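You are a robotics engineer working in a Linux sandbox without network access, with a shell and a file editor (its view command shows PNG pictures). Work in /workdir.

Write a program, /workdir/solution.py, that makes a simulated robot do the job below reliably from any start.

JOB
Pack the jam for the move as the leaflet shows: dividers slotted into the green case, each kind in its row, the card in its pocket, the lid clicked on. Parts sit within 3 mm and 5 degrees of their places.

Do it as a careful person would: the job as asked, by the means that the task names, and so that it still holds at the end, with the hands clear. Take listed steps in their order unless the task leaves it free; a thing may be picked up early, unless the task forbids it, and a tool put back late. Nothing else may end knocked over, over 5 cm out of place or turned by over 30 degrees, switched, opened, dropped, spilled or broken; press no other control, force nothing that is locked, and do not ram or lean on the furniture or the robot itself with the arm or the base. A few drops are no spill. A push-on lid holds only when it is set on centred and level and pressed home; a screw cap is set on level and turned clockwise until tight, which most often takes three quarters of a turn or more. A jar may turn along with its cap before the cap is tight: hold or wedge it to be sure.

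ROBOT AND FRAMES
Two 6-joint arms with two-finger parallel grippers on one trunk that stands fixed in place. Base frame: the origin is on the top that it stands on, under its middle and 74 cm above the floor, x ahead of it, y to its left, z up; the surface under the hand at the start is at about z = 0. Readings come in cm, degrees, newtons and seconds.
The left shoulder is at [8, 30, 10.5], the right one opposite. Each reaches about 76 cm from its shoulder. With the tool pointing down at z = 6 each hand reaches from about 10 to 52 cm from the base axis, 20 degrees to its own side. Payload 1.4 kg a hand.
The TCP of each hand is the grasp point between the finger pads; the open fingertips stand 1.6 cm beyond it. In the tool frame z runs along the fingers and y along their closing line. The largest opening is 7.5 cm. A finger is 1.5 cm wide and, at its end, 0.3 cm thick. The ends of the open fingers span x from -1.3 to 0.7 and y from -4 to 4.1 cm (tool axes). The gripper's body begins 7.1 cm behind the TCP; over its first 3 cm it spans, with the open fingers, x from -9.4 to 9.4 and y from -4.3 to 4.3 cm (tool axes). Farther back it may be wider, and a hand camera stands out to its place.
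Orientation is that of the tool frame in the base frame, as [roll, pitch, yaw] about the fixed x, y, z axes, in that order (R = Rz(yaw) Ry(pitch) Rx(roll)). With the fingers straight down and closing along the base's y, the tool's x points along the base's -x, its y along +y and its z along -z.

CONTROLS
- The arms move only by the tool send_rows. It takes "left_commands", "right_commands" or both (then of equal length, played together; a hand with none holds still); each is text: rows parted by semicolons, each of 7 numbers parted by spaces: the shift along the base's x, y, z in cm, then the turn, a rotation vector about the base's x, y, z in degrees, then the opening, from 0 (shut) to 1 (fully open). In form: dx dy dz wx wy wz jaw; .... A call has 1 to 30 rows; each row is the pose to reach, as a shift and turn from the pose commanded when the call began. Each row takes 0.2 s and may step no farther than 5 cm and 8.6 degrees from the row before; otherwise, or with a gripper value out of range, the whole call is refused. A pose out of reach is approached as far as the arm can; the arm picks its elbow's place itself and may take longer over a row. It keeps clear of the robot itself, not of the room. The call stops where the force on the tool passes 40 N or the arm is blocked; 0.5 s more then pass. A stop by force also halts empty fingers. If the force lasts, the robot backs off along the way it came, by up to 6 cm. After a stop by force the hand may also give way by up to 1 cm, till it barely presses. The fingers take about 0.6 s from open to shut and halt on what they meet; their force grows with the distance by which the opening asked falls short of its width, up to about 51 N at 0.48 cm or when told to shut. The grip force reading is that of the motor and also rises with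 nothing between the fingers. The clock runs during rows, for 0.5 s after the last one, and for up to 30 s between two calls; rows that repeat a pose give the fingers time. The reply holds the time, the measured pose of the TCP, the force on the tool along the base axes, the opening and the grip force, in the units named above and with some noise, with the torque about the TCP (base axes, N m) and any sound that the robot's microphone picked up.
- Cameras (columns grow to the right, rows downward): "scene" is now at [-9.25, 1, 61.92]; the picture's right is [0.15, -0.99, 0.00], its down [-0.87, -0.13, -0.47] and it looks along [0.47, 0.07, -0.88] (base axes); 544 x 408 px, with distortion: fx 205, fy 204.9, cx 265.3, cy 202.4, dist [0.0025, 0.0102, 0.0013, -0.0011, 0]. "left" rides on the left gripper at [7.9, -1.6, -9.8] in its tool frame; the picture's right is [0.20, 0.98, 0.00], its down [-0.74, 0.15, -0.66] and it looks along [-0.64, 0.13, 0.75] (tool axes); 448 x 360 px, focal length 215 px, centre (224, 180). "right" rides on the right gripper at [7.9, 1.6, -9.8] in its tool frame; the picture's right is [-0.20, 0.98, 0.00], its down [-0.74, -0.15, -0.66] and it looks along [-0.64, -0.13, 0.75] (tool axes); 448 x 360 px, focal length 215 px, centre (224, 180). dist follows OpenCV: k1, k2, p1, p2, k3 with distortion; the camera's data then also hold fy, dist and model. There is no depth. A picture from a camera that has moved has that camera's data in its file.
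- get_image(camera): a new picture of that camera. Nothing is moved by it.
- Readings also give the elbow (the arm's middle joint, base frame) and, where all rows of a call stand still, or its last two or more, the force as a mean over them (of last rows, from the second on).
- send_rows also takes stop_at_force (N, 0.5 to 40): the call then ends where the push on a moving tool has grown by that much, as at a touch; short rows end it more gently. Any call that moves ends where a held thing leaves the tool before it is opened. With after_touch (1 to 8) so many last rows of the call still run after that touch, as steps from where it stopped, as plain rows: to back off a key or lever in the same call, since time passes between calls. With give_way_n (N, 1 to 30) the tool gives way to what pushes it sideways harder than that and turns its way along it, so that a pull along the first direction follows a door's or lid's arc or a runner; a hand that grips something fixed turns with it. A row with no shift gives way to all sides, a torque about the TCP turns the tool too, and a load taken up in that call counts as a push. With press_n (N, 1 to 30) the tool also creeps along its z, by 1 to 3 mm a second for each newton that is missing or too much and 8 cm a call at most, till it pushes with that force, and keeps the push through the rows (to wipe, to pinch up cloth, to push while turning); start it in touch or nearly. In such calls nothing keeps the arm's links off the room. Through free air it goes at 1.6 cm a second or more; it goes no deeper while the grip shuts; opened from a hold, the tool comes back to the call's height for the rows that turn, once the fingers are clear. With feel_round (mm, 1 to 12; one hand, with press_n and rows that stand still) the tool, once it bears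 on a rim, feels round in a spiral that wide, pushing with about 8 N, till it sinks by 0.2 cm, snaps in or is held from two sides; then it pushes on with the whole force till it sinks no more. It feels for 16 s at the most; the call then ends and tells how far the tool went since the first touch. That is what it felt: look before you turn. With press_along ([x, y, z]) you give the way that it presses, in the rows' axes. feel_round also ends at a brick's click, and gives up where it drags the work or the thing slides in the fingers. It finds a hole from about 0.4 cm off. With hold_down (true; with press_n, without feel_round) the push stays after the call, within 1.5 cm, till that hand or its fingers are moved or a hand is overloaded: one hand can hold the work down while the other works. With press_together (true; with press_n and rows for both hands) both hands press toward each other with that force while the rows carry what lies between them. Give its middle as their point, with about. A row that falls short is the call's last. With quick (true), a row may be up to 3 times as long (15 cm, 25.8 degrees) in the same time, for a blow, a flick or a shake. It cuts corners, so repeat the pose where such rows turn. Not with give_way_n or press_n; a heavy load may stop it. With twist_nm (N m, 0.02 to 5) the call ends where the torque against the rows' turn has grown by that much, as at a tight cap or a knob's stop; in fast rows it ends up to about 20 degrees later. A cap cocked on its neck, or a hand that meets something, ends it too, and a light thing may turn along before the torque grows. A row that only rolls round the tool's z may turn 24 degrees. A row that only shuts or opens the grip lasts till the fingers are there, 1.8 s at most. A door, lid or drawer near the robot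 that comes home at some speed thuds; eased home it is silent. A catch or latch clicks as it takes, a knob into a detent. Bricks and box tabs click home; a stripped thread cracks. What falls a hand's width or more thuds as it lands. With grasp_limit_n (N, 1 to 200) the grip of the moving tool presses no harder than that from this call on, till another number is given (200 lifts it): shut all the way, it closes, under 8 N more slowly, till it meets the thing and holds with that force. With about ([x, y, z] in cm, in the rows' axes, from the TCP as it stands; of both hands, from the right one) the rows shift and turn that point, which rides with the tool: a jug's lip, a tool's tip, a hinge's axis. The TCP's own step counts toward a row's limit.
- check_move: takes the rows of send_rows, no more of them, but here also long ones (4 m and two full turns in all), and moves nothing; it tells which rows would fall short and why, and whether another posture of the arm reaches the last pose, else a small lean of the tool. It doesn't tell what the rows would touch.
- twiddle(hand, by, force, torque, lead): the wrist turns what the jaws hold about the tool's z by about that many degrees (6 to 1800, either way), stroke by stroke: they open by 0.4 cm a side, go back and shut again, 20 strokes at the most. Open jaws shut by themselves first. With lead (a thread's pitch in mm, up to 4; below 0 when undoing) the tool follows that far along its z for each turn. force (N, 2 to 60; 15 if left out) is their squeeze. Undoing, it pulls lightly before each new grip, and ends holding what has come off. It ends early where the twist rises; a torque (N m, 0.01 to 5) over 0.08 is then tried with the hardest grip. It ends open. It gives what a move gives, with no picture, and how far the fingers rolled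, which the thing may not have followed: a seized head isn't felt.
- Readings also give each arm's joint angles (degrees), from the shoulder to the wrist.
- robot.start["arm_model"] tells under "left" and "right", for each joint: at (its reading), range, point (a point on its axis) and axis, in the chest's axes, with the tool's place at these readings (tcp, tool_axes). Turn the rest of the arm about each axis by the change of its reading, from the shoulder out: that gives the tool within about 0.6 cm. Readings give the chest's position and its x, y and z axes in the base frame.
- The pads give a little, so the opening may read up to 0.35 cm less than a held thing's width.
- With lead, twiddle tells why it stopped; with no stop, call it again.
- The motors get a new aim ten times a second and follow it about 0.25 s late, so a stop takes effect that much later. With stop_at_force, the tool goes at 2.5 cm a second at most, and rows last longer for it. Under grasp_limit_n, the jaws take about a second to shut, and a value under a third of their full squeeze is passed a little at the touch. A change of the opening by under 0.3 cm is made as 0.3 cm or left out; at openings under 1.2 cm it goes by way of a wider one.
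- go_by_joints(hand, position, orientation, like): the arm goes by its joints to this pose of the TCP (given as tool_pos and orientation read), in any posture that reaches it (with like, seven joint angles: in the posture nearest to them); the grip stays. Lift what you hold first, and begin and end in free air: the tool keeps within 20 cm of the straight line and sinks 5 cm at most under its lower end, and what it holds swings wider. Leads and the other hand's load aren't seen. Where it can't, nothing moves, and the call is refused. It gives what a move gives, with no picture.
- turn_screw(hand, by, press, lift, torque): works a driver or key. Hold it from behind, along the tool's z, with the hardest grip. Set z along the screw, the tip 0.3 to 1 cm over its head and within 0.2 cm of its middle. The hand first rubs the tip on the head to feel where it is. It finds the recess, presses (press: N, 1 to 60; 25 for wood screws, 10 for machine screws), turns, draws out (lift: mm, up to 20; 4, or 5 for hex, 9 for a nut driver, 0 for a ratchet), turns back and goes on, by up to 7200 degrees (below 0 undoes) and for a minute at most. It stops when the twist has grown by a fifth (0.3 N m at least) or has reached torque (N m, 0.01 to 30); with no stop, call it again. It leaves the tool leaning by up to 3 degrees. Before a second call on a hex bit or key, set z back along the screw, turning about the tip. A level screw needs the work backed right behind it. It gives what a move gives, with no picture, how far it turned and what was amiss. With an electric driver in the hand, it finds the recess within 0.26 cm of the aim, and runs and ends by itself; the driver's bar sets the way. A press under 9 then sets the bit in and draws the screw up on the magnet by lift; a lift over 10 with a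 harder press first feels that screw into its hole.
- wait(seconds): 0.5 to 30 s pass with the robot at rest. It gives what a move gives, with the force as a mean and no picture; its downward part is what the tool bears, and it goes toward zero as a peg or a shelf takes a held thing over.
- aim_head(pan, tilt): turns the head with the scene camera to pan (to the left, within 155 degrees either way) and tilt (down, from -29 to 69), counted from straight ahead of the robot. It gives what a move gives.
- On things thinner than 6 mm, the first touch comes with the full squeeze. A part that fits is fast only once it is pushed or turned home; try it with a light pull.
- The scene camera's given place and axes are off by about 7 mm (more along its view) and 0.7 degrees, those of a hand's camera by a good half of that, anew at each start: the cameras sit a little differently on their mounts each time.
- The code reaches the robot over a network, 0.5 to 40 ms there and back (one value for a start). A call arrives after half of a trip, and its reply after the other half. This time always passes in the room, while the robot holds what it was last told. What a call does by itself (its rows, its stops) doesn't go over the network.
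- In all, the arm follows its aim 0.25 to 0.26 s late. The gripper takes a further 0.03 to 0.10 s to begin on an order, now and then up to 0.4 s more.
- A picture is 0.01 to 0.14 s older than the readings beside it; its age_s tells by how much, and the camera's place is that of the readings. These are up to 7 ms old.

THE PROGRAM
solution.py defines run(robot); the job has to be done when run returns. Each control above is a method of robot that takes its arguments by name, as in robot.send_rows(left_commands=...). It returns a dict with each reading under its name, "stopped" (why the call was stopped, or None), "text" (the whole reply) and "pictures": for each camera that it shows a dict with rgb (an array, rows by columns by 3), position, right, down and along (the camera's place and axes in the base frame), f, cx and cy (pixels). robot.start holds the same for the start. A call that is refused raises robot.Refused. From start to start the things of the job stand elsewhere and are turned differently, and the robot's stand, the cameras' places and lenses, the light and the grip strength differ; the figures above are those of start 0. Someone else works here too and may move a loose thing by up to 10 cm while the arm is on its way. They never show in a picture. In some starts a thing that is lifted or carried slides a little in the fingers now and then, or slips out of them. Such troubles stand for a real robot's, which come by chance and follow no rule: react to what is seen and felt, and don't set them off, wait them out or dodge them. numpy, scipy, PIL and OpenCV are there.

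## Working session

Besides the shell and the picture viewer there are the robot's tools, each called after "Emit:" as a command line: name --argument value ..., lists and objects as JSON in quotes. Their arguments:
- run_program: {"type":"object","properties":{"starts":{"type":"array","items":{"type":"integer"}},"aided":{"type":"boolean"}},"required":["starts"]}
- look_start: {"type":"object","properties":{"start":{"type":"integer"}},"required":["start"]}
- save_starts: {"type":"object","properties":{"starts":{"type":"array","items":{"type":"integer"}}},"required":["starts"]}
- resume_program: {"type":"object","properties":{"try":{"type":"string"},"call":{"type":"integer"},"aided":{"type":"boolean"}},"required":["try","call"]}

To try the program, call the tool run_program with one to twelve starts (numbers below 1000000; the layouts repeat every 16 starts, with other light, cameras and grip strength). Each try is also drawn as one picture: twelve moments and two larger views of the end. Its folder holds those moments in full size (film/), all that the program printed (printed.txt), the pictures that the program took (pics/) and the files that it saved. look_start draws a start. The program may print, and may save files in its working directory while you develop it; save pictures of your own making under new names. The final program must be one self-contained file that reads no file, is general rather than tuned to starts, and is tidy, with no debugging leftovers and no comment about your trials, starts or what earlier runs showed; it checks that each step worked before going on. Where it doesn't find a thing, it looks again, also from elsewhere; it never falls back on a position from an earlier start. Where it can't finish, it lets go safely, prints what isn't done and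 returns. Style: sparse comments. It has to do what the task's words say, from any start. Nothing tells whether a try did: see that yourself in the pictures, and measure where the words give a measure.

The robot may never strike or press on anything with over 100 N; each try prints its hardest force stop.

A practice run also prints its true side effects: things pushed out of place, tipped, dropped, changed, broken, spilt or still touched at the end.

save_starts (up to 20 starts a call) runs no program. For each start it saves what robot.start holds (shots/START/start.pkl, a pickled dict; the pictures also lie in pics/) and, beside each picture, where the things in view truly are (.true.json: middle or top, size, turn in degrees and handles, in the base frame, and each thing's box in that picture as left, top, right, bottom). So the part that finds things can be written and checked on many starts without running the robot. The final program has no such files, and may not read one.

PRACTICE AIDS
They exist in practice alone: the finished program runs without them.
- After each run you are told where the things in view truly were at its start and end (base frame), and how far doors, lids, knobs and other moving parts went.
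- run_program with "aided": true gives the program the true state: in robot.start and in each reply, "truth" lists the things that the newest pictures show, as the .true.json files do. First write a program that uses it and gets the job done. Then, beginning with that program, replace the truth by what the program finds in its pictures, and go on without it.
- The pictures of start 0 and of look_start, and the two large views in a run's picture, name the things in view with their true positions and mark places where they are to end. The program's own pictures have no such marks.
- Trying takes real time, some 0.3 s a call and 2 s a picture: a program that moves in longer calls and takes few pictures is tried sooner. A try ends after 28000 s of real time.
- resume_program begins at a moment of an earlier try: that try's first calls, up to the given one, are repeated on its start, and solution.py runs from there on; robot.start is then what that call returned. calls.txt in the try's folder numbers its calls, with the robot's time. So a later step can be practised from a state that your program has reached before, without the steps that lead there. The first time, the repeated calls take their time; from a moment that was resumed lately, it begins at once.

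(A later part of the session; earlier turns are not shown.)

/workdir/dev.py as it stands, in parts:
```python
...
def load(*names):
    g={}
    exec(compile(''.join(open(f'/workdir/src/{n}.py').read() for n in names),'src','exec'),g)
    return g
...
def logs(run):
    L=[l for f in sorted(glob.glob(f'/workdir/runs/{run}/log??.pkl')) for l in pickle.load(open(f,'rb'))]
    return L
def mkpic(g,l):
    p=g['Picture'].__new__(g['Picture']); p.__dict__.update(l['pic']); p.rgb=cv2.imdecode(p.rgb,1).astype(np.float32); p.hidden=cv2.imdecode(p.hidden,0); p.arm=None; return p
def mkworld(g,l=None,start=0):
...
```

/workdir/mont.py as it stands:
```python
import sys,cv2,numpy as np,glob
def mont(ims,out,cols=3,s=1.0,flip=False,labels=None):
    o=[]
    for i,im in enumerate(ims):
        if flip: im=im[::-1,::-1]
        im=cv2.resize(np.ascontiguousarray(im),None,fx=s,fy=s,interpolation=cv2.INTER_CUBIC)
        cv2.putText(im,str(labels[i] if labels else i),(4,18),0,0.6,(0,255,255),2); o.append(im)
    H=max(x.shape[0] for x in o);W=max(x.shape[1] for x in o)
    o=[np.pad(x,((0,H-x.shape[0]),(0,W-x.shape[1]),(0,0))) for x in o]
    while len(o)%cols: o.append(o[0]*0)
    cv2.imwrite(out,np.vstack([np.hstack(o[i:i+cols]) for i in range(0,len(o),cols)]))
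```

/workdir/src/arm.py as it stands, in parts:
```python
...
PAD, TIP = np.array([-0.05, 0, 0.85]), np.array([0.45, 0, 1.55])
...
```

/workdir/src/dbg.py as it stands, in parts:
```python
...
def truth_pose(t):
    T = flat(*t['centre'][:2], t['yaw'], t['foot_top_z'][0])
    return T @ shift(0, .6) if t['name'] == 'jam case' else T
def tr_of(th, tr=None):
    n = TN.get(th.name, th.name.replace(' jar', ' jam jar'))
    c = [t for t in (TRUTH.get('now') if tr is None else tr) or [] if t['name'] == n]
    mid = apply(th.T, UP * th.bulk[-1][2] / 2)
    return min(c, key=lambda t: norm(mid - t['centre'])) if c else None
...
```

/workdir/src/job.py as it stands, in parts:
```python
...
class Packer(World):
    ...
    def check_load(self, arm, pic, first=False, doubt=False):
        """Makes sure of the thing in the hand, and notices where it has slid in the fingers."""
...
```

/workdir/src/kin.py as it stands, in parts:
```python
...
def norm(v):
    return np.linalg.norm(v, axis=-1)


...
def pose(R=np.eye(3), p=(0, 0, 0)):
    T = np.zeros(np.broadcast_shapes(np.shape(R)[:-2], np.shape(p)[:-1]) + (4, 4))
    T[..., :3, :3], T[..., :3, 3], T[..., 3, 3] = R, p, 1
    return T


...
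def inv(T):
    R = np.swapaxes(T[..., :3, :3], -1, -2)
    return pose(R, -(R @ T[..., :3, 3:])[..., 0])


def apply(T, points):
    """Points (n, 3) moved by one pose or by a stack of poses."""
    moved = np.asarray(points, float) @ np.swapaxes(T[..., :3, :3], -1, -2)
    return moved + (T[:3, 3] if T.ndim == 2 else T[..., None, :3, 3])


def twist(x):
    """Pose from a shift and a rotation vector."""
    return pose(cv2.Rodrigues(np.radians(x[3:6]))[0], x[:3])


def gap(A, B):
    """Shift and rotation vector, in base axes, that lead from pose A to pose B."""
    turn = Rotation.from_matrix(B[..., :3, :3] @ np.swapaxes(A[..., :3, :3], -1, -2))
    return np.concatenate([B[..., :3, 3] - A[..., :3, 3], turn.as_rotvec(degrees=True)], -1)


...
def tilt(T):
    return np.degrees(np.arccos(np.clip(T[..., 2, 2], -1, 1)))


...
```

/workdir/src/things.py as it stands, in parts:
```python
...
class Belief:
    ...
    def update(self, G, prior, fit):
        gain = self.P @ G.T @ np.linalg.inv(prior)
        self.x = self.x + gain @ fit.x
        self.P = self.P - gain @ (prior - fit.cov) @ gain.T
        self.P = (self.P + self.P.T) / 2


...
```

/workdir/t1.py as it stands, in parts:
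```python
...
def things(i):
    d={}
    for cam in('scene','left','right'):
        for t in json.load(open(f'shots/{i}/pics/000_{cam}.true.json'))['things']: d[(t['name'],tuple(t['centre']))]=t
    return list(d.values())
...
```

View /workdir/v/a.png

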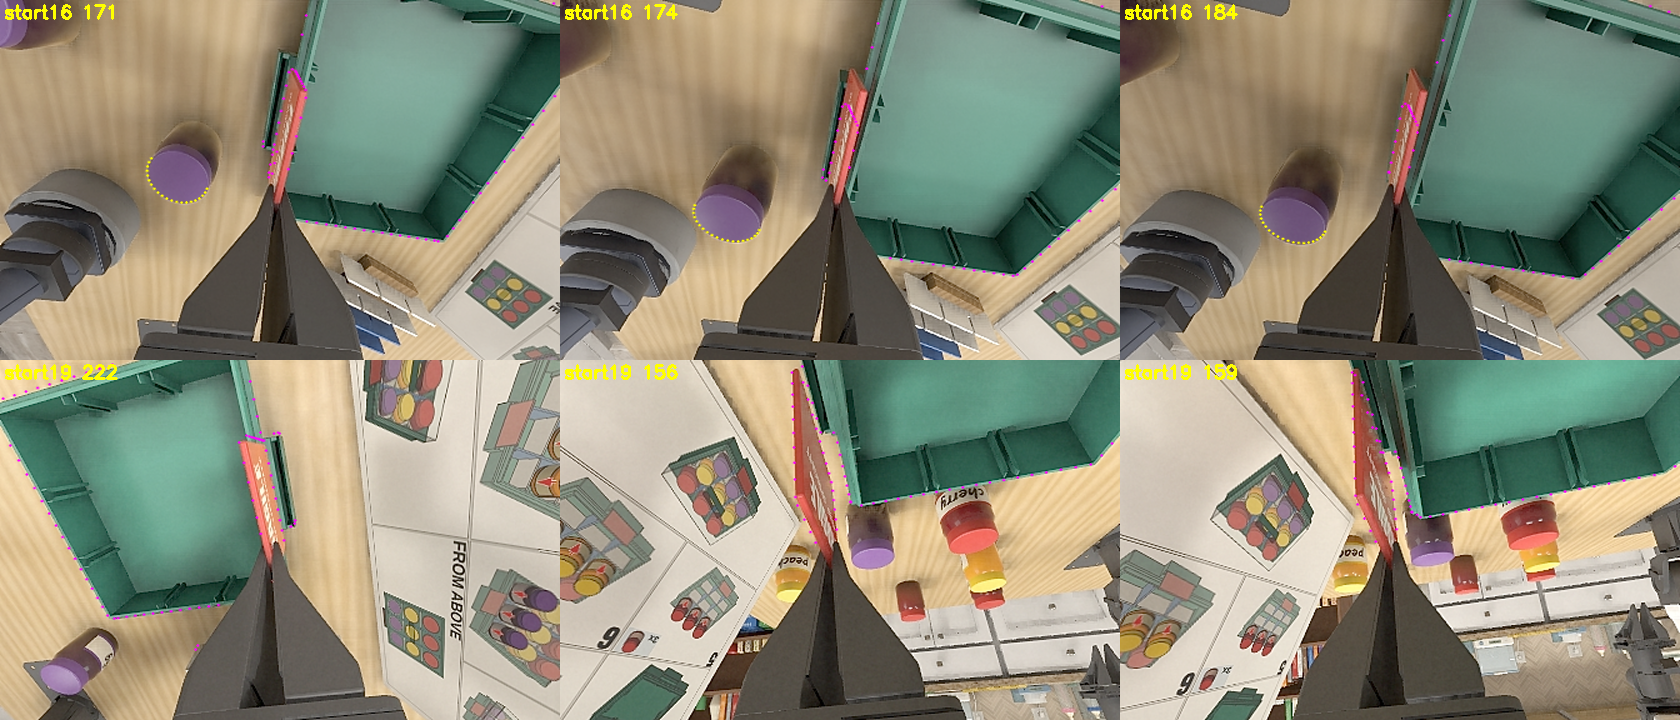

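```bash
cd /workdir; grep "^SLID" runs/027*/brief.txt | sed -E 's/ +/ /g'; cat > t42.py <<'E'
# collect pictures with a held thing whose believed pose agrees with the truth
from dev import *
g=load('kin','vis','things','arm','world','survey','strays','job','dbg'); globals().update(g); sys.stdout=sys.__stdout__
import os
out=[]
for run in sorted(os.listdir('runs')):
    if run[:3] not in ('025','026','027','028','029'): continue
    seen={}
    for l in logs(run):
        if l['tag']=='scene' or not l['pic']: continue
        s=l['state']['things']; i=[k for k,t in enumerate(s) if t[2]==l['tag']]
        if len(i)!=1: continue
        w=mkworld(g,l); th=w.things[i[0]]; t=tr_of(th,l['truth']); c=tr_of(w.case,l['truth'])
        if not t or not c or norm(th.xy-w.case.xy)>13 or th.bottom<2.9 or (th.bottom<5.4 and th.name!='card'): continue
        e=apply(inv(truth_pose(c)),t['centre'])-apply(inv(w.case.T),apply(th.T,th.middle))
        if norm(e)>0.3 or abs(t['tilt']-tilt(th.T))>1.3: continue
        key=(i[0],tuple(np.round(th.local[:3,3],1)))
        seen[key]=seen.get(key,0)+1
        if seen[key] in (1,3) if th.name=='card' else seen[key]==1: out.append((run,i[0],l))
pickle.dump(out,open('v/held.pkl','wb'))
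import collections; print(collections.Counter(w.things[i].name for _,i,_ in out))
E
python t42.py
```

```text
runs/027_start19/brief.txt:SLID 413 peach jar [ 0.22 0. 0.58 0.03 0.4 -0.01]
runs/027_start23/brief.txt:SLID 571 fig jar [-0.17 -0.02 -0.27 -0.01 -0.22 0. ]
runs/027_start25/brief.txt:SLID 280 cherry jar [ 0.13 -0.02 -0.28 -0.01 -0.45 0. ]
runs/027_start25/brief.txt:SLID 310 cherry jar [-0.58 0. 0. 0.01 0.19 -0. ]
Counter({'card': 160, 'blue divider': 48, 'white divider': 43, 'cherry jar': 39, 'peach jar': 38, 'fig jar': 36, 'lid': 11})
```

```bash
cd /workdir; grep "^SLID 413" -B6 -A12 runs/027_start19/debug.txt | grep -v "see case\|settle" | sed -E 's/ +/ /g; s/\[ /[/g'| cut -c1-150; echo;  grep "^SLID 310" -B6 -A14 runs/027_start25/debug.txt | grep -v "see case\|settle" | sed -E 's/ +/ /g; s/\[ /[/g'| cut -c1-150
cat > t43.py <<'E'
# check_load: false alarms and recoveries
from dev import *
g=load('kin','vis','things','arm','world','survey','strays','job','dbg'); globals().update(g); sys.stdout=sys.__stdout__
import collections, time
D=pickle.load(open('v/held.pkl','rb')); rng=np.random.default_rng(0); res=collections.defaultdict(list)
kinds=sys.argv[1].split(','); step=int(sys.argv[2]); t0=time.time()
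D=[d for d in D if d[1] in dict(card=[7],white=[3,4],blue=[5,6],jar=range(8,17),lid=[2])[kinds[0]]]
for run,i,l in D[::step]:
    w=mkworld(g,l); th=w.things[i]; p=mkpic(g,l); arm=th.carrier; p.arm=arm; true=th.local.copy(); point=apply(inv(true),PAD)
    def err(): 
        d=(apply(th.local,th.skin)-apply(true,th.skin))[:len(th.skin)//2]; return norm(d).max()
    w.check_load(arm,p,False,True); e=err(); res['still'].append(e)
    if e>0.45: print('FALSE',run,l['n'],th.name,gap(true,th.local))
    for tag,(sx,sz,sa) in dict(small=(.25,.4,5),big=(1.2,.5,8)).items():
        if tag=='big' and th not in w.plates: continue
        x=np.array([rng.normal()*sx,0,rng.normal()*sz,0,rng.normal()*sa,0])
        th.local=true@pose(p=point)@twist(x)@pose(p=-point); e0=err()
        for _ in range(2): w.check_load(arm,p,False,_==0)
        res[tag].append(err()); res[tag+'0'].append(e0)
for k,v in res.items(): print(kinds[0],k,len(v),np.percentile(v,[50,75,90,97,100]), '>0.45: %.2f'%(np.array(v)>0.45).mean())
print(time.time()-t0)
E
(python t43.py card 2 > v/c.txt &  python t43.py white 2; python t43.py jar 4; wait; cat v/c.txt)
```

```text
 GRASP 409 4.38
 411 refit peach jar [-0.06 -0.01 -0.02 -0.01 -0.07 -0. ] 0.94/80 z 5.77 | true [22.74 -20.01 11.9 ] err [-0.41 -1.26 2.73] yaw 0.0 tilt 3.0/2.7
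 PUT 411 width 4.38
 413 refit peach jar [0.02 -0.01 0.01 -0.02 -0. 0. ] 0.30/25 z 8.46 | true [-5.81 0.2 11.2 ] err [-0.06 0. -0.66] yaw 0.0 tilt 1.0/0.0
SLID 413 peach jar [0.22 0. 0.58 0.03 0.4 -0.01]
 415 refit peach jar [-0.02 0. 0.02 -0.05 0.13 -0. ] 0.92/83 z 5.54 | true [-5.81 0.1 8.9 ] err [0.02 0.06 -0.04] yaw 0.0 tilt 0.0/0.5
 418 refit peach jar [-0.01 0.01 0.01 -0.03 0.09 0. ] 0.93/84 z 5.85 | true [-5.81 0.1 9.3 ] err [0.05 0.05 0.05] yaw 0.0 tilt 0.0/0.2
 421 refit peach jar [-0.06 0.01 0. 0.01 -0.32 0. ] 0.92/73 z 0.76 | true [-5.91 -0. 4.1 ] err [0. -0.02 -0.06] yaw 0.0 tilt 0.0/0.2
 426 refit peach jar [0.06 0.12 0. -0.02 0.02 -0. ] 0.95/72 z 0.40 | true [-5.81 0.2 3.8 ] err [0.09 0.2 0. ] yaw 0.0 tilt 0.0/0.0

 GRASP 307 4.35
 310 refit cherry jar [-0.04 0.01 -0.03 0.01 -0.04 0. ] 0.22/18 z 7.83 | true [6.01 5.9 11.3 ] err [-0.36 0.28 0.07] yaw 0.0 tilt 0.0/0.4
SLID 310 cherry jar [-0.58 0. 0. 0.01 0.19 -0. ]
 PUT 310 width 4.35
 312 refit cherry jar [-0.01 0. 0.01 -0.01 0.08 0. ] 0.89/70 z 8.17 | true [6.12 5.99 11.6 ] err [0.1 0.01 0.03] yaw 0.0 tilt 0.0/0.4
 314 refit cherry jar [-0.02 0. 0.02 -0.01 0.13 0. ] 0.91/72 z 5.75 | true [6.02 6. 9.2 ] err [0.08 0.02 0.05] yaw 0.0 tilt 0.0/0.1
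 315 refit cherry jar [-0.03 0.01 0.03 0. 0.19 0. ] 0.90/71 z 5.74 | true [6.02 6. 9.2 ] err [0.08 0.02 0.06] yaw 0.0 tilt 0.0/0.1
 318 refit cherry jar [-0.05 0.01 0.06 0.01 0.19 0. ] 0.88/68 z 0.64 | true [6.02 6. 4.1 ] err [0.09 0.03 0.06] yaw 0.0 tilt 0.0/0.1
white still 22 [0. 0. 0. 0. 0.] >0.45: 0.00
white small 22 [0.3  0.52 0.72 0.86 0.98] >0.45: 0.32
white small0 22 [0.83 1.15 1.51 1.9  2.06] >0.45: 0.91
white big 22 [0.3  0.52 0.95 2.18 3.13] >0.45: 0.41
white big0 22 [1.71 2.41 2.75 3.03 3.13] >0.45: 0.95
116.50436878204346
FALSE 027_start18 584 fig jar [ 0.38  0.02 -0.19 -0.02  2.6   0.  ]
FALSE 027_start25 420 peach jar [ 0.37 -0.01 -0.21  0.03  2.59 -0.  ]
jar still 29 [0.   0.   0.28 0.47 0.48] >0.45: 0.07
jar small 29 [0.17 0.27 0.43 0.61 0.71] >0.45: 0.10
jar small0 29 [0.63 0.85 0.95 1.35 1.54] >0.45: 0.62
89.04257869720459
Still running in the background as job /tmp/bash_jobs.1000/889eb7296d11 (pid 3993).
```

```bash
cd /workdir; cat v/c.txt
```

```text
FALSE 029_start16 169 card [ 0.04  0.   -0.49 -0.    0.13 -0.02]
FALSE 029_start16 343 card [ 0.16 -0.01 -0.51  0.06  1.3  -0.01]
card still 80 [0.   0.   0.26 0.42 0.61] >0.45: 0.03
card small 80 [0.23 0.35 0.49 0.63 1.65] >0.45: 0.11
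card small0 80 [0.7  0.93 1.25 1.48 2.16] >0.45: 0.79
card big 80 [0.21 0.36 0.52 2.18 5.8 ] >0.45: 0.16
card big0 80 [1.35 2.05 2.75 4.12 5.67] >0.45: 0.90
624.1681339740753
```

```bash
cd /workdir && ls && wc -l src/*.py && cat build.sh && grep -n "def \|^class " src/job.py
```

```text
__pycache__
att.py
brief.sh
build.sh
crop.py
debug.txt
dev.py
e1.py
e2.py
ed.py
eps.py
jar.py
lint.py
mont.py
old
pics
replay.py
runs
shots
show.py
solution.py
src
start0
t1.py
t10.py
t11.py
t12.py
t13.py
t14.py
t15.py
t16.py
t17.py
t18.py
t19.py
t2.py
t20.py
t21.py
t22.py
t23.py
t24.py
t25.py
t26.py
t27.py
t28.py
t29.py
t3.py
t30.py
t31.py
t32.py
t33.py
t34.py
t35.py
t36.py
t37.py
t38.py
t39.py
t4.py
t40.py
t41.py
t42.py
t43.py
t5.py
t6.py
t7.py
t8.py
t9.py
v
   295 src/arm.py
   124 src/dbg.py
    37 src/ex10.py
     1 src/ex11.py
    11 src/ex12.py
    43 src/ex3.py
    30 src/ex4.py
     8 src/ex5.py
    15 src/ex6.py
    19 src/ex7.py
    15 src/ex8.py
    23 src/ex9.py
   766 src/job.py
   140 src/kin.py
   193 src/strays.py
   200 src/survey.py
   126 src/things.py
   324 src/vis.py
   164 src/world.py
  2534 total
#!/bin/bash
cd /workdir/src; cat kin.py vis.py things.py arm.py world.py survey.py strays.py job.py $(for n in "$@"; do echo $n.py; done) > ../solution.py; python -m py_compile ../solution.py
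python ../lint.py
5:class Grips:
12:    def __init__(self, name, points, width, opening, leans, best=None, across=None):
28:    def at(self, T, tool=None):
33:def all_grips(name):
54:def usual(thing):
58:def release(width):
63:class Site:
66:    def __init__(self, carrier, local, entry=0.0, clear=JAR_TOP, lead=0.0, cant=0):
72:    def T(self):
76:class Packer(World):
85:    def view(self, arm, spot, back, height, lean, turn):
96:    def calibrate(self, arm):
116:    def rate(self, arm, tool, upright, clear, width, ignore, way=(0.0,)):
129:    def supposing(self, postures):
137:    def rate_usual(self, arm, thing, tool, carrier, upright, clear, width):
141:    def opening(self, thing):
144:    def rate_pick(self, arm, thing, T=None):
150:    def rate_put(self, arm, thing, site, held=False):
156:    def plan(self, things, sites):
168:    def stopovers(self, thing, sites):
181:    def relay(self, things, sites):
192:    def stopover_for_load(self, arm, sites):
197:    def plan_rescue(self, thing, T):
207:    def plan_drag(self, thing):
228:    def plan_handover(self, giver, taker, sites):
260:    def sight(self, pic, thing, span=0.0):
269:    def shifted(self, pic, thing, share):
277:    def follow_up(self, arm, thing, span=0.0):
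292:    def check_load(self, arm, pic, first=False, doubt=False):
309:    def pinpoint(self, pic, thing, spread, otherwise=None):
322:    def locate(self, thing, scene):
342:    def seats(self, thing):
352:    def onlooker(self, spot):
357:    def look_over(self, spot):
368:    def misfit(self, arm, thing, site):
380:    def make_way(self, arm):
385:    def hover(self, arm, T, pivot):
391:    def rise(self, arm, height):
397:    def approach(self, arm, thing, turn, grip):
408:    def take(self, arm, thing, turn, grip):
411:        def tool(z=0.0):
430:    def grasp(self, arm, thing, T, grips, grip=0):
441:    def seize(self, arm, thing, grips, turn, grip):
443:        def tool(back):
462:    def rescue(self, thing):
473:    def drag(self, thing):
491:    def hand_over(self, giver, sites):
502:    def put(self, arm, site):
509:        def at(z, aside=(0, 0), cant=0):
535:    def insert(self, arm, site, at):
545:        def look(doubt=False):
568:    def set_down(self, arm, site, at):
585:    def let_go(self, arm, site):
593:    def check_seat(self, arm, thing, site):
607:    def press_lid(self, arm):
627:    def pass_on(self, arm, sites):
636:    def bring(self, things, sites):
660:    def steps(self):
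671:    def prepare(self):
691:    def look_around(self):
710:    def fill(self, things, sites):
729:    def recover(self, trouble, things):
740:    def finish(self):
755:def run(robot):
```

```bash
cd /workdir && sed -n 1,400p src/job.py
```

```text
# ---------------------------------------------------------------- handling

class Grips:
    """Ways to hold a thing: poses of the pads in its frame, and the turns that leave the thing alike.

    The fingers close along its y, or from edge to edge in the directions `across`: then gently, and the
    last `sink` of the way may be barred by what it lies on.
    """

    def __init__(self, name, points, width, opening, leans, best=None, across=None):
        sides = [np.eye(3)] if across is None else spin(1, across) @ spin(0, 90)
        ways = list(itertools.product(sides, points, leans))
        pads = np.array([pose(side @ spin(1, -lean) @ DOWN, point) for side, point, lean in ways])
        if best is None:
            cost = 4 - np.tanh(apply(inv(pads), [UP * BULK[name][0][2] / 2])[:, 0, 0] / 2)
            cost += 0 if across is None else np.array([(lean / 22) ** 4 for _, _, lean in ways])
        else:
            cost = ((np.array(leans) - best) / 20) ** 2
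        body = apply(pads, Arm.BODY[:, :3] - PAD)
        free = (distance(body, np.eye(4), BULK[name][0]) - Arm.BODY[:, 3]).min(1) > 0.5
        self.pads, self.tool, self.cost = pads[free], pads[free] @ pose(p=-PAD), cost[free]
        self.width, self.opening, self.usual = width, opening, best is not None
        self.squeeze, self.sink = (200, 0.0) if across is None else (8, 1.1)
        self.turns = flat(0, 0, np.arange(0, 360, 15 if name in KINDS else 180))

    def at(self, T, tool=None):
        """Tool poses, by turn and grip, for the thing at poses T."""
        return T[..., None, None, :, :] @ self.turns[:, None] @ (self.tool if tool is None else tool)


def all_grips(name):
    """The usual grips from above come first; the others are for a thing that lies askew."""
    leans, round_about, aslant = range(-15, 36, 5), range(0, 360, 20), range(-30, 46, 15)
    if name == 'lid':
        return [Grips(name, [(0, 0, 4.5)], 1.6, 4.0, leans, 0)]
    if name == 'card':
        return [Grips(name, [(2, 0, 6)], 0.3, 2.0, leans, -8),
                Grips(name, patch((-2, 2), (1.2, 5.6)), 0.3, 2.0, round_about),
                Grips(name, [(0, 0, 2.4)], 6.4, 7.5, aslant, across=(90, -90))]
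    if name in KINDS:
        return [Grips(name, [(0, 0, 6.3)], 4.5, 6.2, range(-15, 56, 5), 5),
                Grips(name, [(0, 0, 6.3)], 4.5, 5.2, range(-30, 31, 10)),
                Grips(name, [(0, 0, 3.0)], 4.9, 6.6, range(40, 321, 10))]
    return [Grips(name, [(-1.3, 0, 3.3)], 0.3, 2.0, leans, -5),
            Grips(name, patch((-7.3, -5.5, 5.5, 7.3), (1.1, 3.3)), 0.3, 2.0, round_about),
            Grips(name, patch((-7, -5, 5, 7), [2.2]), 4.4, 5.8, aslant, across=(0, 180))]


GRIPS = {name: all_grips(name) for name in WEIGHTS}


def usual(thing):
    return GRIPS[thing.name][0]


def release(width):
    """An opening that just lets go of a width."""
    return max(width + 0.7, 1.4)


class Site:
    """A place for a thing: it comes from the height `clear` and meets the mouth at `entry`, `lead` aside."""

    def __init__(self, carrier, local, entry=0.0, clear=JAR_TOP, lead=0.0, cant=0):
        self.carrier, self.local, self.entry, self.clear, self.cant = carrier, local, entry, clear, cant
        self.seat = local[2, 3] if carrier else 0.0
        self.lead, self.thing, self.tries = np.array([0, lead]), None, 0

    @property
    def T(self):
        return self.carrier.T @ self.local if self.carrier else self.local


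class Packer(World):
    VIEWS = [(0, 14, 0, 0), (-3, 13, 5, 60), (-2, 12, 0, 100), (-6, 16, 25, 0),
             (4, 13, -15, 0), (-3, 13, 5, -60), (-2, 12, 0, -100)]
    VIEWS_OF_STRAYS = [(0, 16, 0, 100), (-2, 16, 5, 50), (2, 16, 0, 0), (-2, 16, 5, -50), (0, 16, 0, -100)]
    ASIDES = [(0, 0), (0, 0), (0, -0.15), (0, 0.15), (0.15, 0), (-0.15, 0), (0.15, 0.2), (-0.15, 0.2),
              (0.3, 0), (-0.3, 0), (0, 0.3), (0.15, -0.2), (-0.15, -0.2)]

    # Getting to know the arms

    def view(self, arm, spot, back, height, lean, turn):
        """Joint angles from which the hand's camera sees a spot, as near to the wish as they can be."""
        away = spot - arm.chain.base[:2]
        bearing = np.degrees(np.arctan2(away[1], away[0]))
        for pull in range(0, 30, 3):
            T = flat(*spot, bearing) @ flat(-pull, 0, turn * max(1 - pull / 25, 0.2))
            q, more = arm.solve_leaning(T @ pose(spin(1, -lean) @ DOWN, (-back, 0, height)), np.zeros(3), 5)
            if more < 25 and arm.clearance(q) > 3.5:
                return q
        raise Trouble('the %s hand cannot get a view' % arm.name)

    def calibrate(self, arm):
        """Learns the arm's errors from views of the case."""
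        seen = 0
        for wish in self.VIEWS:
            arm.travel(self.view(arm, self.case.xy, *wish))
            pic = arm.look()
            fit, accept = self.measure(pic, self.case, (12, 6, 3, 2, 2))
            if fit.share < 0.5 or not seen:
                self.belief.loosen(self.case.slot, np.multiply((1, 1, 3), seen > 0))
                start = self.search(pic, self.case, self.case.T, 6, 0.5, range(-12, 13, 3))[1]
                fit, accept = self.measure(pic, self.case, (20, 12, 6, 3, 2, 2), start)
            if fit.share > 0.5 and fit.count > 35:
                accept()
                self.turn_to_pocket(self.pocket_evidence(pic))
                seen += 1
        arm.park()
        return seen > 3

    # Planning

    def rate(self, arm, tool, upright, clear, width, ignore, way=(0.0,)):
        """Cost of tool poses that are reached from distances `way` back, rise `upright`, then to `clear`."""
        q = arm.solve(tool[..., None, :, :] @ shift(z=-np.array(way)))
        cost = np.maximum(arm.strain(q).max(-1), arm.strain(arm.solve(shift(z=upright) @ tool)))
        ok = np.isfinite(cost)
        if ok.any():
            lean = arm.solve_leaning(shift(z=clear) @ tool[ok], PAD, 3)[1]
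            with self.supposing({a: a.parking() for a in self.arms if a is not arm}):
                room = arm.clearance(q[ok], width, ignore).min(-1)
            cost[ok] += (lean / 15) ** 2 + np.where(room > 0, 0.3 / (np.abs(room) + 0.1), np.inf)
        return cost + arm.misgiving(tool)

    @contextlib.contextmanager
    def supposing(self, postures):
        before = {arm: arm.q for arm in postures}
        for arm in postures:
            arm.q = postures[arm]
        yield
        for arm in before:
            arm.q = before[arm]

    def rate_usual(self, arm, thing, tool, carrier, upright, clear, width):
        cost = self.rate(arm, tool, upright, clear, width, [thing] + [self.case] * (carrier is self.case))
        return np.where((tilt(tool) > 142) | (carrier is None), cost, np.inf)

    def opening(self, thing):
        return release(usual(thing).width) if thing.carrier is self.case else usual(thing).opening

    def rate_pick(self, arm, thing, T=None):
        """By turn and grip, for the thing where it is, or at poses T on the table."""
        T, carrier = (thing.T, thing.carrier) if T is None else (T, None)
        upright = {self.rack: 1.8, self.case: RIM}.get(carrier, 0.6)
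        return self.rate_usual(arm, thing, usual(thing).at(T), carrier, upright, 6, self.opening(thing))

    def rate_put(self, arm, thing, site, held=False):
        """By grip, at the best turn; for the grip that the thing is held by, by turn."""
        tool = usual(thing).at(site.T, inv(thing.local) if held else None)
        return self.rate_usual(arm, thing, tool, site.carrier, site.entry + 0.6 - site.seat,
                               site.clear + 1 - site.seat, release(usual(thing).width)).min(-1 if held else -2)

    def plan(self, things, sites):
        """The cheapest (cost, arm, thing, site, turn, grip) that takes a thing straight to a site."""
        plans = []
        for arm in self.arms:
            puts = [self.rate_put(arm, things[0], site) for site in sites]
            for thing in things:
                picks = self.rate_pick(arm, thing) + usual(thing).cost
                for site, put in zip(sites, puts):
                    cost = picks + put
                    plans.append((cost.min(), arm, thing, site) + least(cost))
        return min(plans, key=lambda plan: plan[0])

    def stopovers(self, thing, sites):
        """Free poses on the table, what it costs each arm's grips to be there, and the cost from there on."""
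        x, y = np.meshgrid(np.arange(12, 42, 3), np.arange(-36, 37, 3))
        poses = np.concatenate([flat(x.ravel(), y.ravel(), yaw)
                                for yaw in ([0] if thing in self.jars else range(0, 180, 30))])
        feet = apply(poses, np.vstack([thing.skin, thing.middle])) * [1, 1, 0] + UP * 2.1
        poses = poses[(self.room(feet, [thing]).min(-1) > 2) & self.on_table(feet, 3).all(-1)]
        if not len(poses):
            raise Trouble('there is no room to set down the %s' % thing.name)
        there = {arm: self.rate_pick(arm, thing, poses).min(1) + usual(thing).cost for arm in self.arms}
        onward = [(there[arm] + self.rate_put(arm, thing, site)).min(1) for arm in self.arms for site in sites]
        return poses, there, np.min(onward, 0) if sites else np.zeros(len(poses))

    def relay(self, things, sites):
        """The cheapest plan that takes a thing to a stopover."""
        plans = []
        for thing in things:
            poses, there, onward = self.stopovers(thing, sites)
            for arm in self.arms:
                cost = self.rate_pick(arm, thing) + there[arm][:, None] + onward[:, None, None]
                spot, turn, grip = least(cost)
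                plans.append((cost.min(), arm, thing, Site(None, poses[spot]), turn, grip))
        return min(plans, key=lambda plan: plan[0])

    def stopover_for_load(self, arm, sites):
        poses, _, onward = self.stopovers(arm.held, sites)
        cost = self.rate_put(arm, arm.held, Site(None, poses), True).min(1) + onward
        return Site(None, poses[cost.argmin()]) if np.isfinite(cost.min()) else None

    def plan_rescue(self, thing, T):
        """The cheapest (cost, arm, grips, turn, grip) for a thing that lies askew at pose T."""
        plans, T = [], shift(z=max(-apply(T, thing.skin)[:, 2].min(), 0)) @ T
        upright = RIM if distance(apply(T, thing.middle), self.case.T, self.case.bulk[0]) < 0 else 1.8
        for arm, grips in itertools.product(self.arms, GRIPS[thing.name]):
            way = grips.sink + np.array([0, 0.7, 1.4, 2.5, 4, 7])
            cost = self.rate(arm, grips.at(T), upright, 7, grips.opening, [thing, self.case], way) + grips.cost
            plans.append((cost.min(), arm, grips) + least(cost))
        return min(plans, key=lambda plan: plan[0])

    def plan_drag(self, thing):
        """The cheapest (arm, tool pose, move) that draws a thing under shut fingertips to where fingers fit."""
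        ignore, middle, plans = [thing, self.case], apply(thing.T, thing.middle), [(np.inf,)]
        moves = np.concatenate([spin(2, np.arange(0, 360, 10))[:, :, 0] * length for length in (2, 4, 7, 11, 15)])
        paths = pose(p=moves[:, None] * np.linspace(0, 1, 9)[:, None])
        room = self.room(apply(paths @ thing.T, thing.skin) * [1, 1, 0] + UP * (middle[2] + 1.5), ignore).min(-1)
        free = room.min(1) > np.minimum(room[:, 0], 0.3) - 0.2
        free &= self.on_table(middle + moves, 8)
        turns = spin(2, np.arange(0, 360, 15))[:, None] @ spin(1, -np.arange(-15, 31, 15)) @ DOWN
        tools = (pose(turns, middle + UP * (thing.bulk[0][1] + thing.bulk[0][3])) @ pose(p=-TIP)).reshape(-1, 4, 4)
        order = np.argsort(0.02 * norm(moves) - room[:, -1])
        for i in order[free[order]][:30:2] if thing is not self.lid else []:
            onward = self.plan_rescue(thing, paths[i, -1] @ thing.T)[0] + 0.1 * norm(moves[i])
            for arm in self.arms:
                cost = self.rate(arm, paths[i, ::4, None] @ tools, 1.8, 7, 0, ignore, (0.9, 3)).max(0) + onward
                plans.append((cost.min(), arm, tools[cost.argmin()], paths[i, -1]))
        plan = min(plans, key=lambda plan: plan[0])
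        if np.isinf(plan[0]):
            raise Trouble('no hand can get at the %s' % thing.name)
        return plan[1:]

    def plan_handover(self, giver, taker, sites):
        """The giver's joint angles, and the taker's (grips, turn, grip), that bring the load on best."""
        thing, way = giver.held, shift(z=-np.array([0, 3.5, 7]))
        spots = list(itertools.product((25, 32), (-7, 0, 7), (19, 25)))
        turns = Rotation.from_quat(np.random.default_rng(0).normal(size=(2500, 4))).as_matrix()
        T = pose(turns[:, None], spots).reshape(-1, 4, 4) @ pose(p=-thing.middle)
        offers = giver.solve(T[:, None] @ inv(thing.local) @ way)
        effort = giver.strain(offers).max(1) + 8 / np.maximum(giver.chain.margin(offers).min(1), 1)
        best = np.argsort(effort)[:600]
        (given, radii), plans = giver.hand(giver.width + 1.5), []
        for grips in GRIPS[thing.name]:
            tools, (hand, more) = grips.at(thing.local), taker.hand(grips.opening + 1)
            apart = np.min([(norm(apply(tools @ back, hand)[..., None, :] - given) - more[:, None] - radii)
                            .min((-1, -2)) for back in way], 0)
            onward = 10 * (not grips.usual) + grips.cost + np.where(apart > 1.3, 3 / np.abs(apart), np.inf)
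            if grips.usual and thing in self.plates:
                onward += np.min([self.rate_put(taker, thing, site) for site in sites], 0)
            q = taker.solve(grips.at(T[best]))
            cost = effort[best, None, None] + onward + taker.strain(q) + 20 / np.maximum(taker.chain.margin(q), 1)
            cost += taker.misgiving(grips.at(T[best]))
            plans += [(cost.flat[i], grips) + np.unravel_index(i, cost.shape) for i in np.argsort(cost, None)[:150]]
        for cost, grips, i, turn, grip in sorted(plans, key=lambda plan: plan[0]):
            offer, q = offers[best[i], 0], taker.solve(grips.at(T[best[i]])[turn, grip] @ way)
            with self.supposing({giver: offer, taker: taker.parking()}):
                free = (giver.clearance(offer, None, [thing], giver.load()) > 2.5
                        and taker.clearance(q, grips.opening + 1, [thing]).min() > 0)
            if free and np.isfinite(cost) and taker.chain.margin(q).min() > 5:
                return offer, grips, turn, grip
        raise Trouble('the %s cannot be handed over' % thing.name)

    # Looking

    def sight(self, pic, thing, span=0.0):
        """Corrects the place of a thing on the table, and the arm's errors, from a hand's picture."""
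        start = self.search(pic, thing, thing.T, span, 0.3, range(-6, 7, 3))[1] if span else None
        fit, accept = self.measure(pic, thing, start=start)
        good = fit.share > (0.35 if self.veiled else 0.45) and fit.count > 15
        if good:
            accept()
        return fit.share * good

    def shifted(self, pic, thing, share):
        """Whether a thing fits better some way off: a long one that is shifted along itself half fits anywhere."""
        spot = self.search(pic, thing, thing.T, 10.2, 0.6, range(-15, 16, 5))[1]
        spot = self.search(pic, thing, spot, 0.9, 0.3, range(-4, 5, 2))[1]
        step = gap(np.eye(4), inv(thing.T) @ spot)
        fit = self.refit(pic, thing, np.zeros(3), (0.3, 0.3, 0.1, 0.3, 0.3, 1.5), guess=step)[0]
        return norm((step + fit.x)[:2]) > 0.7 and fit.share > share + 0.05

    def follow_up(self, arm, thing, span=0.0):
        """Looks at a thing that may have been shifted a little; returns the picture."""
        pic = clear = arm.look()
        if self.veiled:
            clear = pic.unveiled(apply(inv(pic.T) @ self.lid.T, self.lid.skin))
        self.belief.loosen(thing.slot, (0.03, 0.03, 0.1))
        share = self.sight(clear, thing, span)
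        if not share:
            self.belief.loosen(thing.slot, (1, 1, 3))
            share = self.sight(clear, thing, 2.4)
        if not share or share < 0.75 and thing not in self.jars and self.shifted(clear, thing, share):
            raise Lost(thing)
        pic.T = clear.T
        return pic

    def check_load(self, arm, pic, first=False, doubt=False):
        """Makes sure of the thing in the hand, and notices where it has slid in the fingers."""
        thing, point = arm.held, apply(inv(arm.held.local), PAD)
        near, local = self.refit(pic, thing, point, (0.15, 0.03, 0.1, 0.15, 0.4, 0.15))
        if near.share < (0.93 if doubt else 0.65):
            guesses = list(itertools.product((-0.6, 0, 0.6), (0, -0.6), range(-21, 22, 7)))
            if thing in self.plates:
                guesses += itertools.product(np.arange(-3, 3.1, 0.75), (-0.6, 0.6), (-7, 0, 7))
            fits = [self.refit(pic, thing, point, (0.3, 0.03, 0.3, 0.15, 2.5, 0.15), guess=np.array([x, 0, z, 0, a, 0]))
                    for x, z, a in guesses]
            wide, slid = max(fits, key=lambda fit: fit[0].share - 0.002 * tilt(inv(thing.local) @ fit[1]))
            if wide.share > max(0.7, near.share + (0.06 if doubt else 0.13)):
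                thing.local = slid
                return
        if near.share > 0.6 and norm(near.x[:3]) > 0.15 or near.share > 0.3 and first:
            thing.local = local

    def pinpoint(self, pic, thing, spread, otherwise=None):
        """The pose on its carrier that a thing has in a picture; if it is not seen well, the one it had."""
        guesses = np.vstack([np.zeros(6), np.eye(3, 6), -np.eye(3, 6)]) * spread
        reaches = (16, 8, 4, 2, 2) if spread > 0.6 else (8, 4, 2, 2)
        fit, local = max((self.refit(pic, thing, thing.middle, np.repeat([0.6, 3], 3) * spread, reaches, guess)
                          for guess in guesses), key=lambda fit: fit[0].share)
        if fit.share > 0.4 and fit.count > 12:
            return local
        if otherwise is None:
            return thing.local
        thing.local = otherwise
        return self.pinpoint(pic, thing, 0.7)

    def locate(self, thing, scene):
        """Looks for a lost thing from several sides: where it was last, then where its colour shows."""
        for spot in [thing.xy, *self.seeds(self.without_known(scene), thing.shapes[0].key, 3, 3)]:
            for _ in range(3):
                views = self.look_over(spot)
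                stray = Stray(self, thing, spot, views + scene)
                T, carrier, merit = stray.search(self.seats(thing))
                last, spot = spot, apply(T, thing.middle)[:2]
                if merit < 0.1 or norm(spot - last) < 7:
                    break
            if merit > 0.23 and views:
                break
        else:
            return
        if not carrier:
            return thing.stand(T, (0.5, 0.5, 3))
        thing.ride(carrier, inv(carrier.T) @ T)
        if carrier is Table and thing in self.plates:
            thing.local = T @ stray.right_way_up([(pic, self.pinpoint(pic, thing, 0.5)) for pic in views])

    def seats(self, thing):
        """The free slots and cells that a thing can fall into, as (carrier, pose on it)."""
        seats = [(self.case, site.local) for things, sites in self.steps() for site in sites
                 if things[0].bulk == thing.bulk and thing is not self.lid]
        if thing in self.plates and self.rack.known:
            seats += [(self.rack, shift(x, y, RACK_FLOOR)) for y in range(-6, 7, 3) for x in np.arange(-3, 3.1, 0.3)]
        return [(carrier, local) for carrier, local in seats if carrier.known and not any(
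            other.carrier is carrier and norm((other.local - local)[int(carrier is self.rack):2, 3]) < 1
            for other in self.things)]

    def onlooker(self, spot):
        arm = min(self.arms, key=lambda arm: abs(norm(spot - arm.chain.base[:2]) - 28))
        self.make_way(arm)
        return arm

    def look_over(self, spot):
        arm, views = self.onlooker(spot), []
        for wish in self.VIEWS_OF_STRAYS:
            with contextlib.suppress(Trouble):
                arm.travel(self.view(arm, spot, *wish))
                views.append(arm.look())
                if self.case.known and norm(self.case.xy - spot) < 25:
                    self.sight(views[-1], self.case)
                self.mask_arms(views[-1])
        return views

    def misfit(self, arm, thing, site):
        """How a thing that stands in its seat is off, and how well it is seen there."""
        pic = self.follow_up(arm, self.case)
        carrier, local = thing.carrier, thing.local
        thing.ride(self.case, site.local)
        sigma = (0.3, 0.3, 0.001, 0.1, 0.1, 0.1) if thing in self.jars else (0.1, 0.1, 0.2, 1.5, 1, 0.5)
        fit = self.refit(pic, thing, np.zeros(3), sigma, (12, 6, 3, 2, 2))[0]
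        thing.ride(carrier, local)
        return fit.x, fit.share

    # Taking and setting down

    def make_way(self, arm):
        for other in self.arms:
            if other is not arm:
                other.park()

    def hover(self, arm, T, pivot):
        q, lean = arm.solve_leaning(T, pivot, 3)
        if np.isinf(lean):
            raise Trouble('the %s arm cannot reach' % arm.name)
        arm.travel(q)

    def rise(self, arm, height):
        """Straight up until the pads, or the load's foot, are at a height."""
        pivot, low = (arm.held.local[:3, 3], arm.held.bottom) if arm.held else (PAD, apply(arm.T, PAD)[2])
        if low < height:
            arm.line(shift(z=height - low) @ arm.T, pivot)

    def approach(self, arm, thing, turn, grip):
        grips, base = usual(thing), thing.carrier or thing
        self.make_way(arm)
        arm.open_to(self.opening(thing))
```

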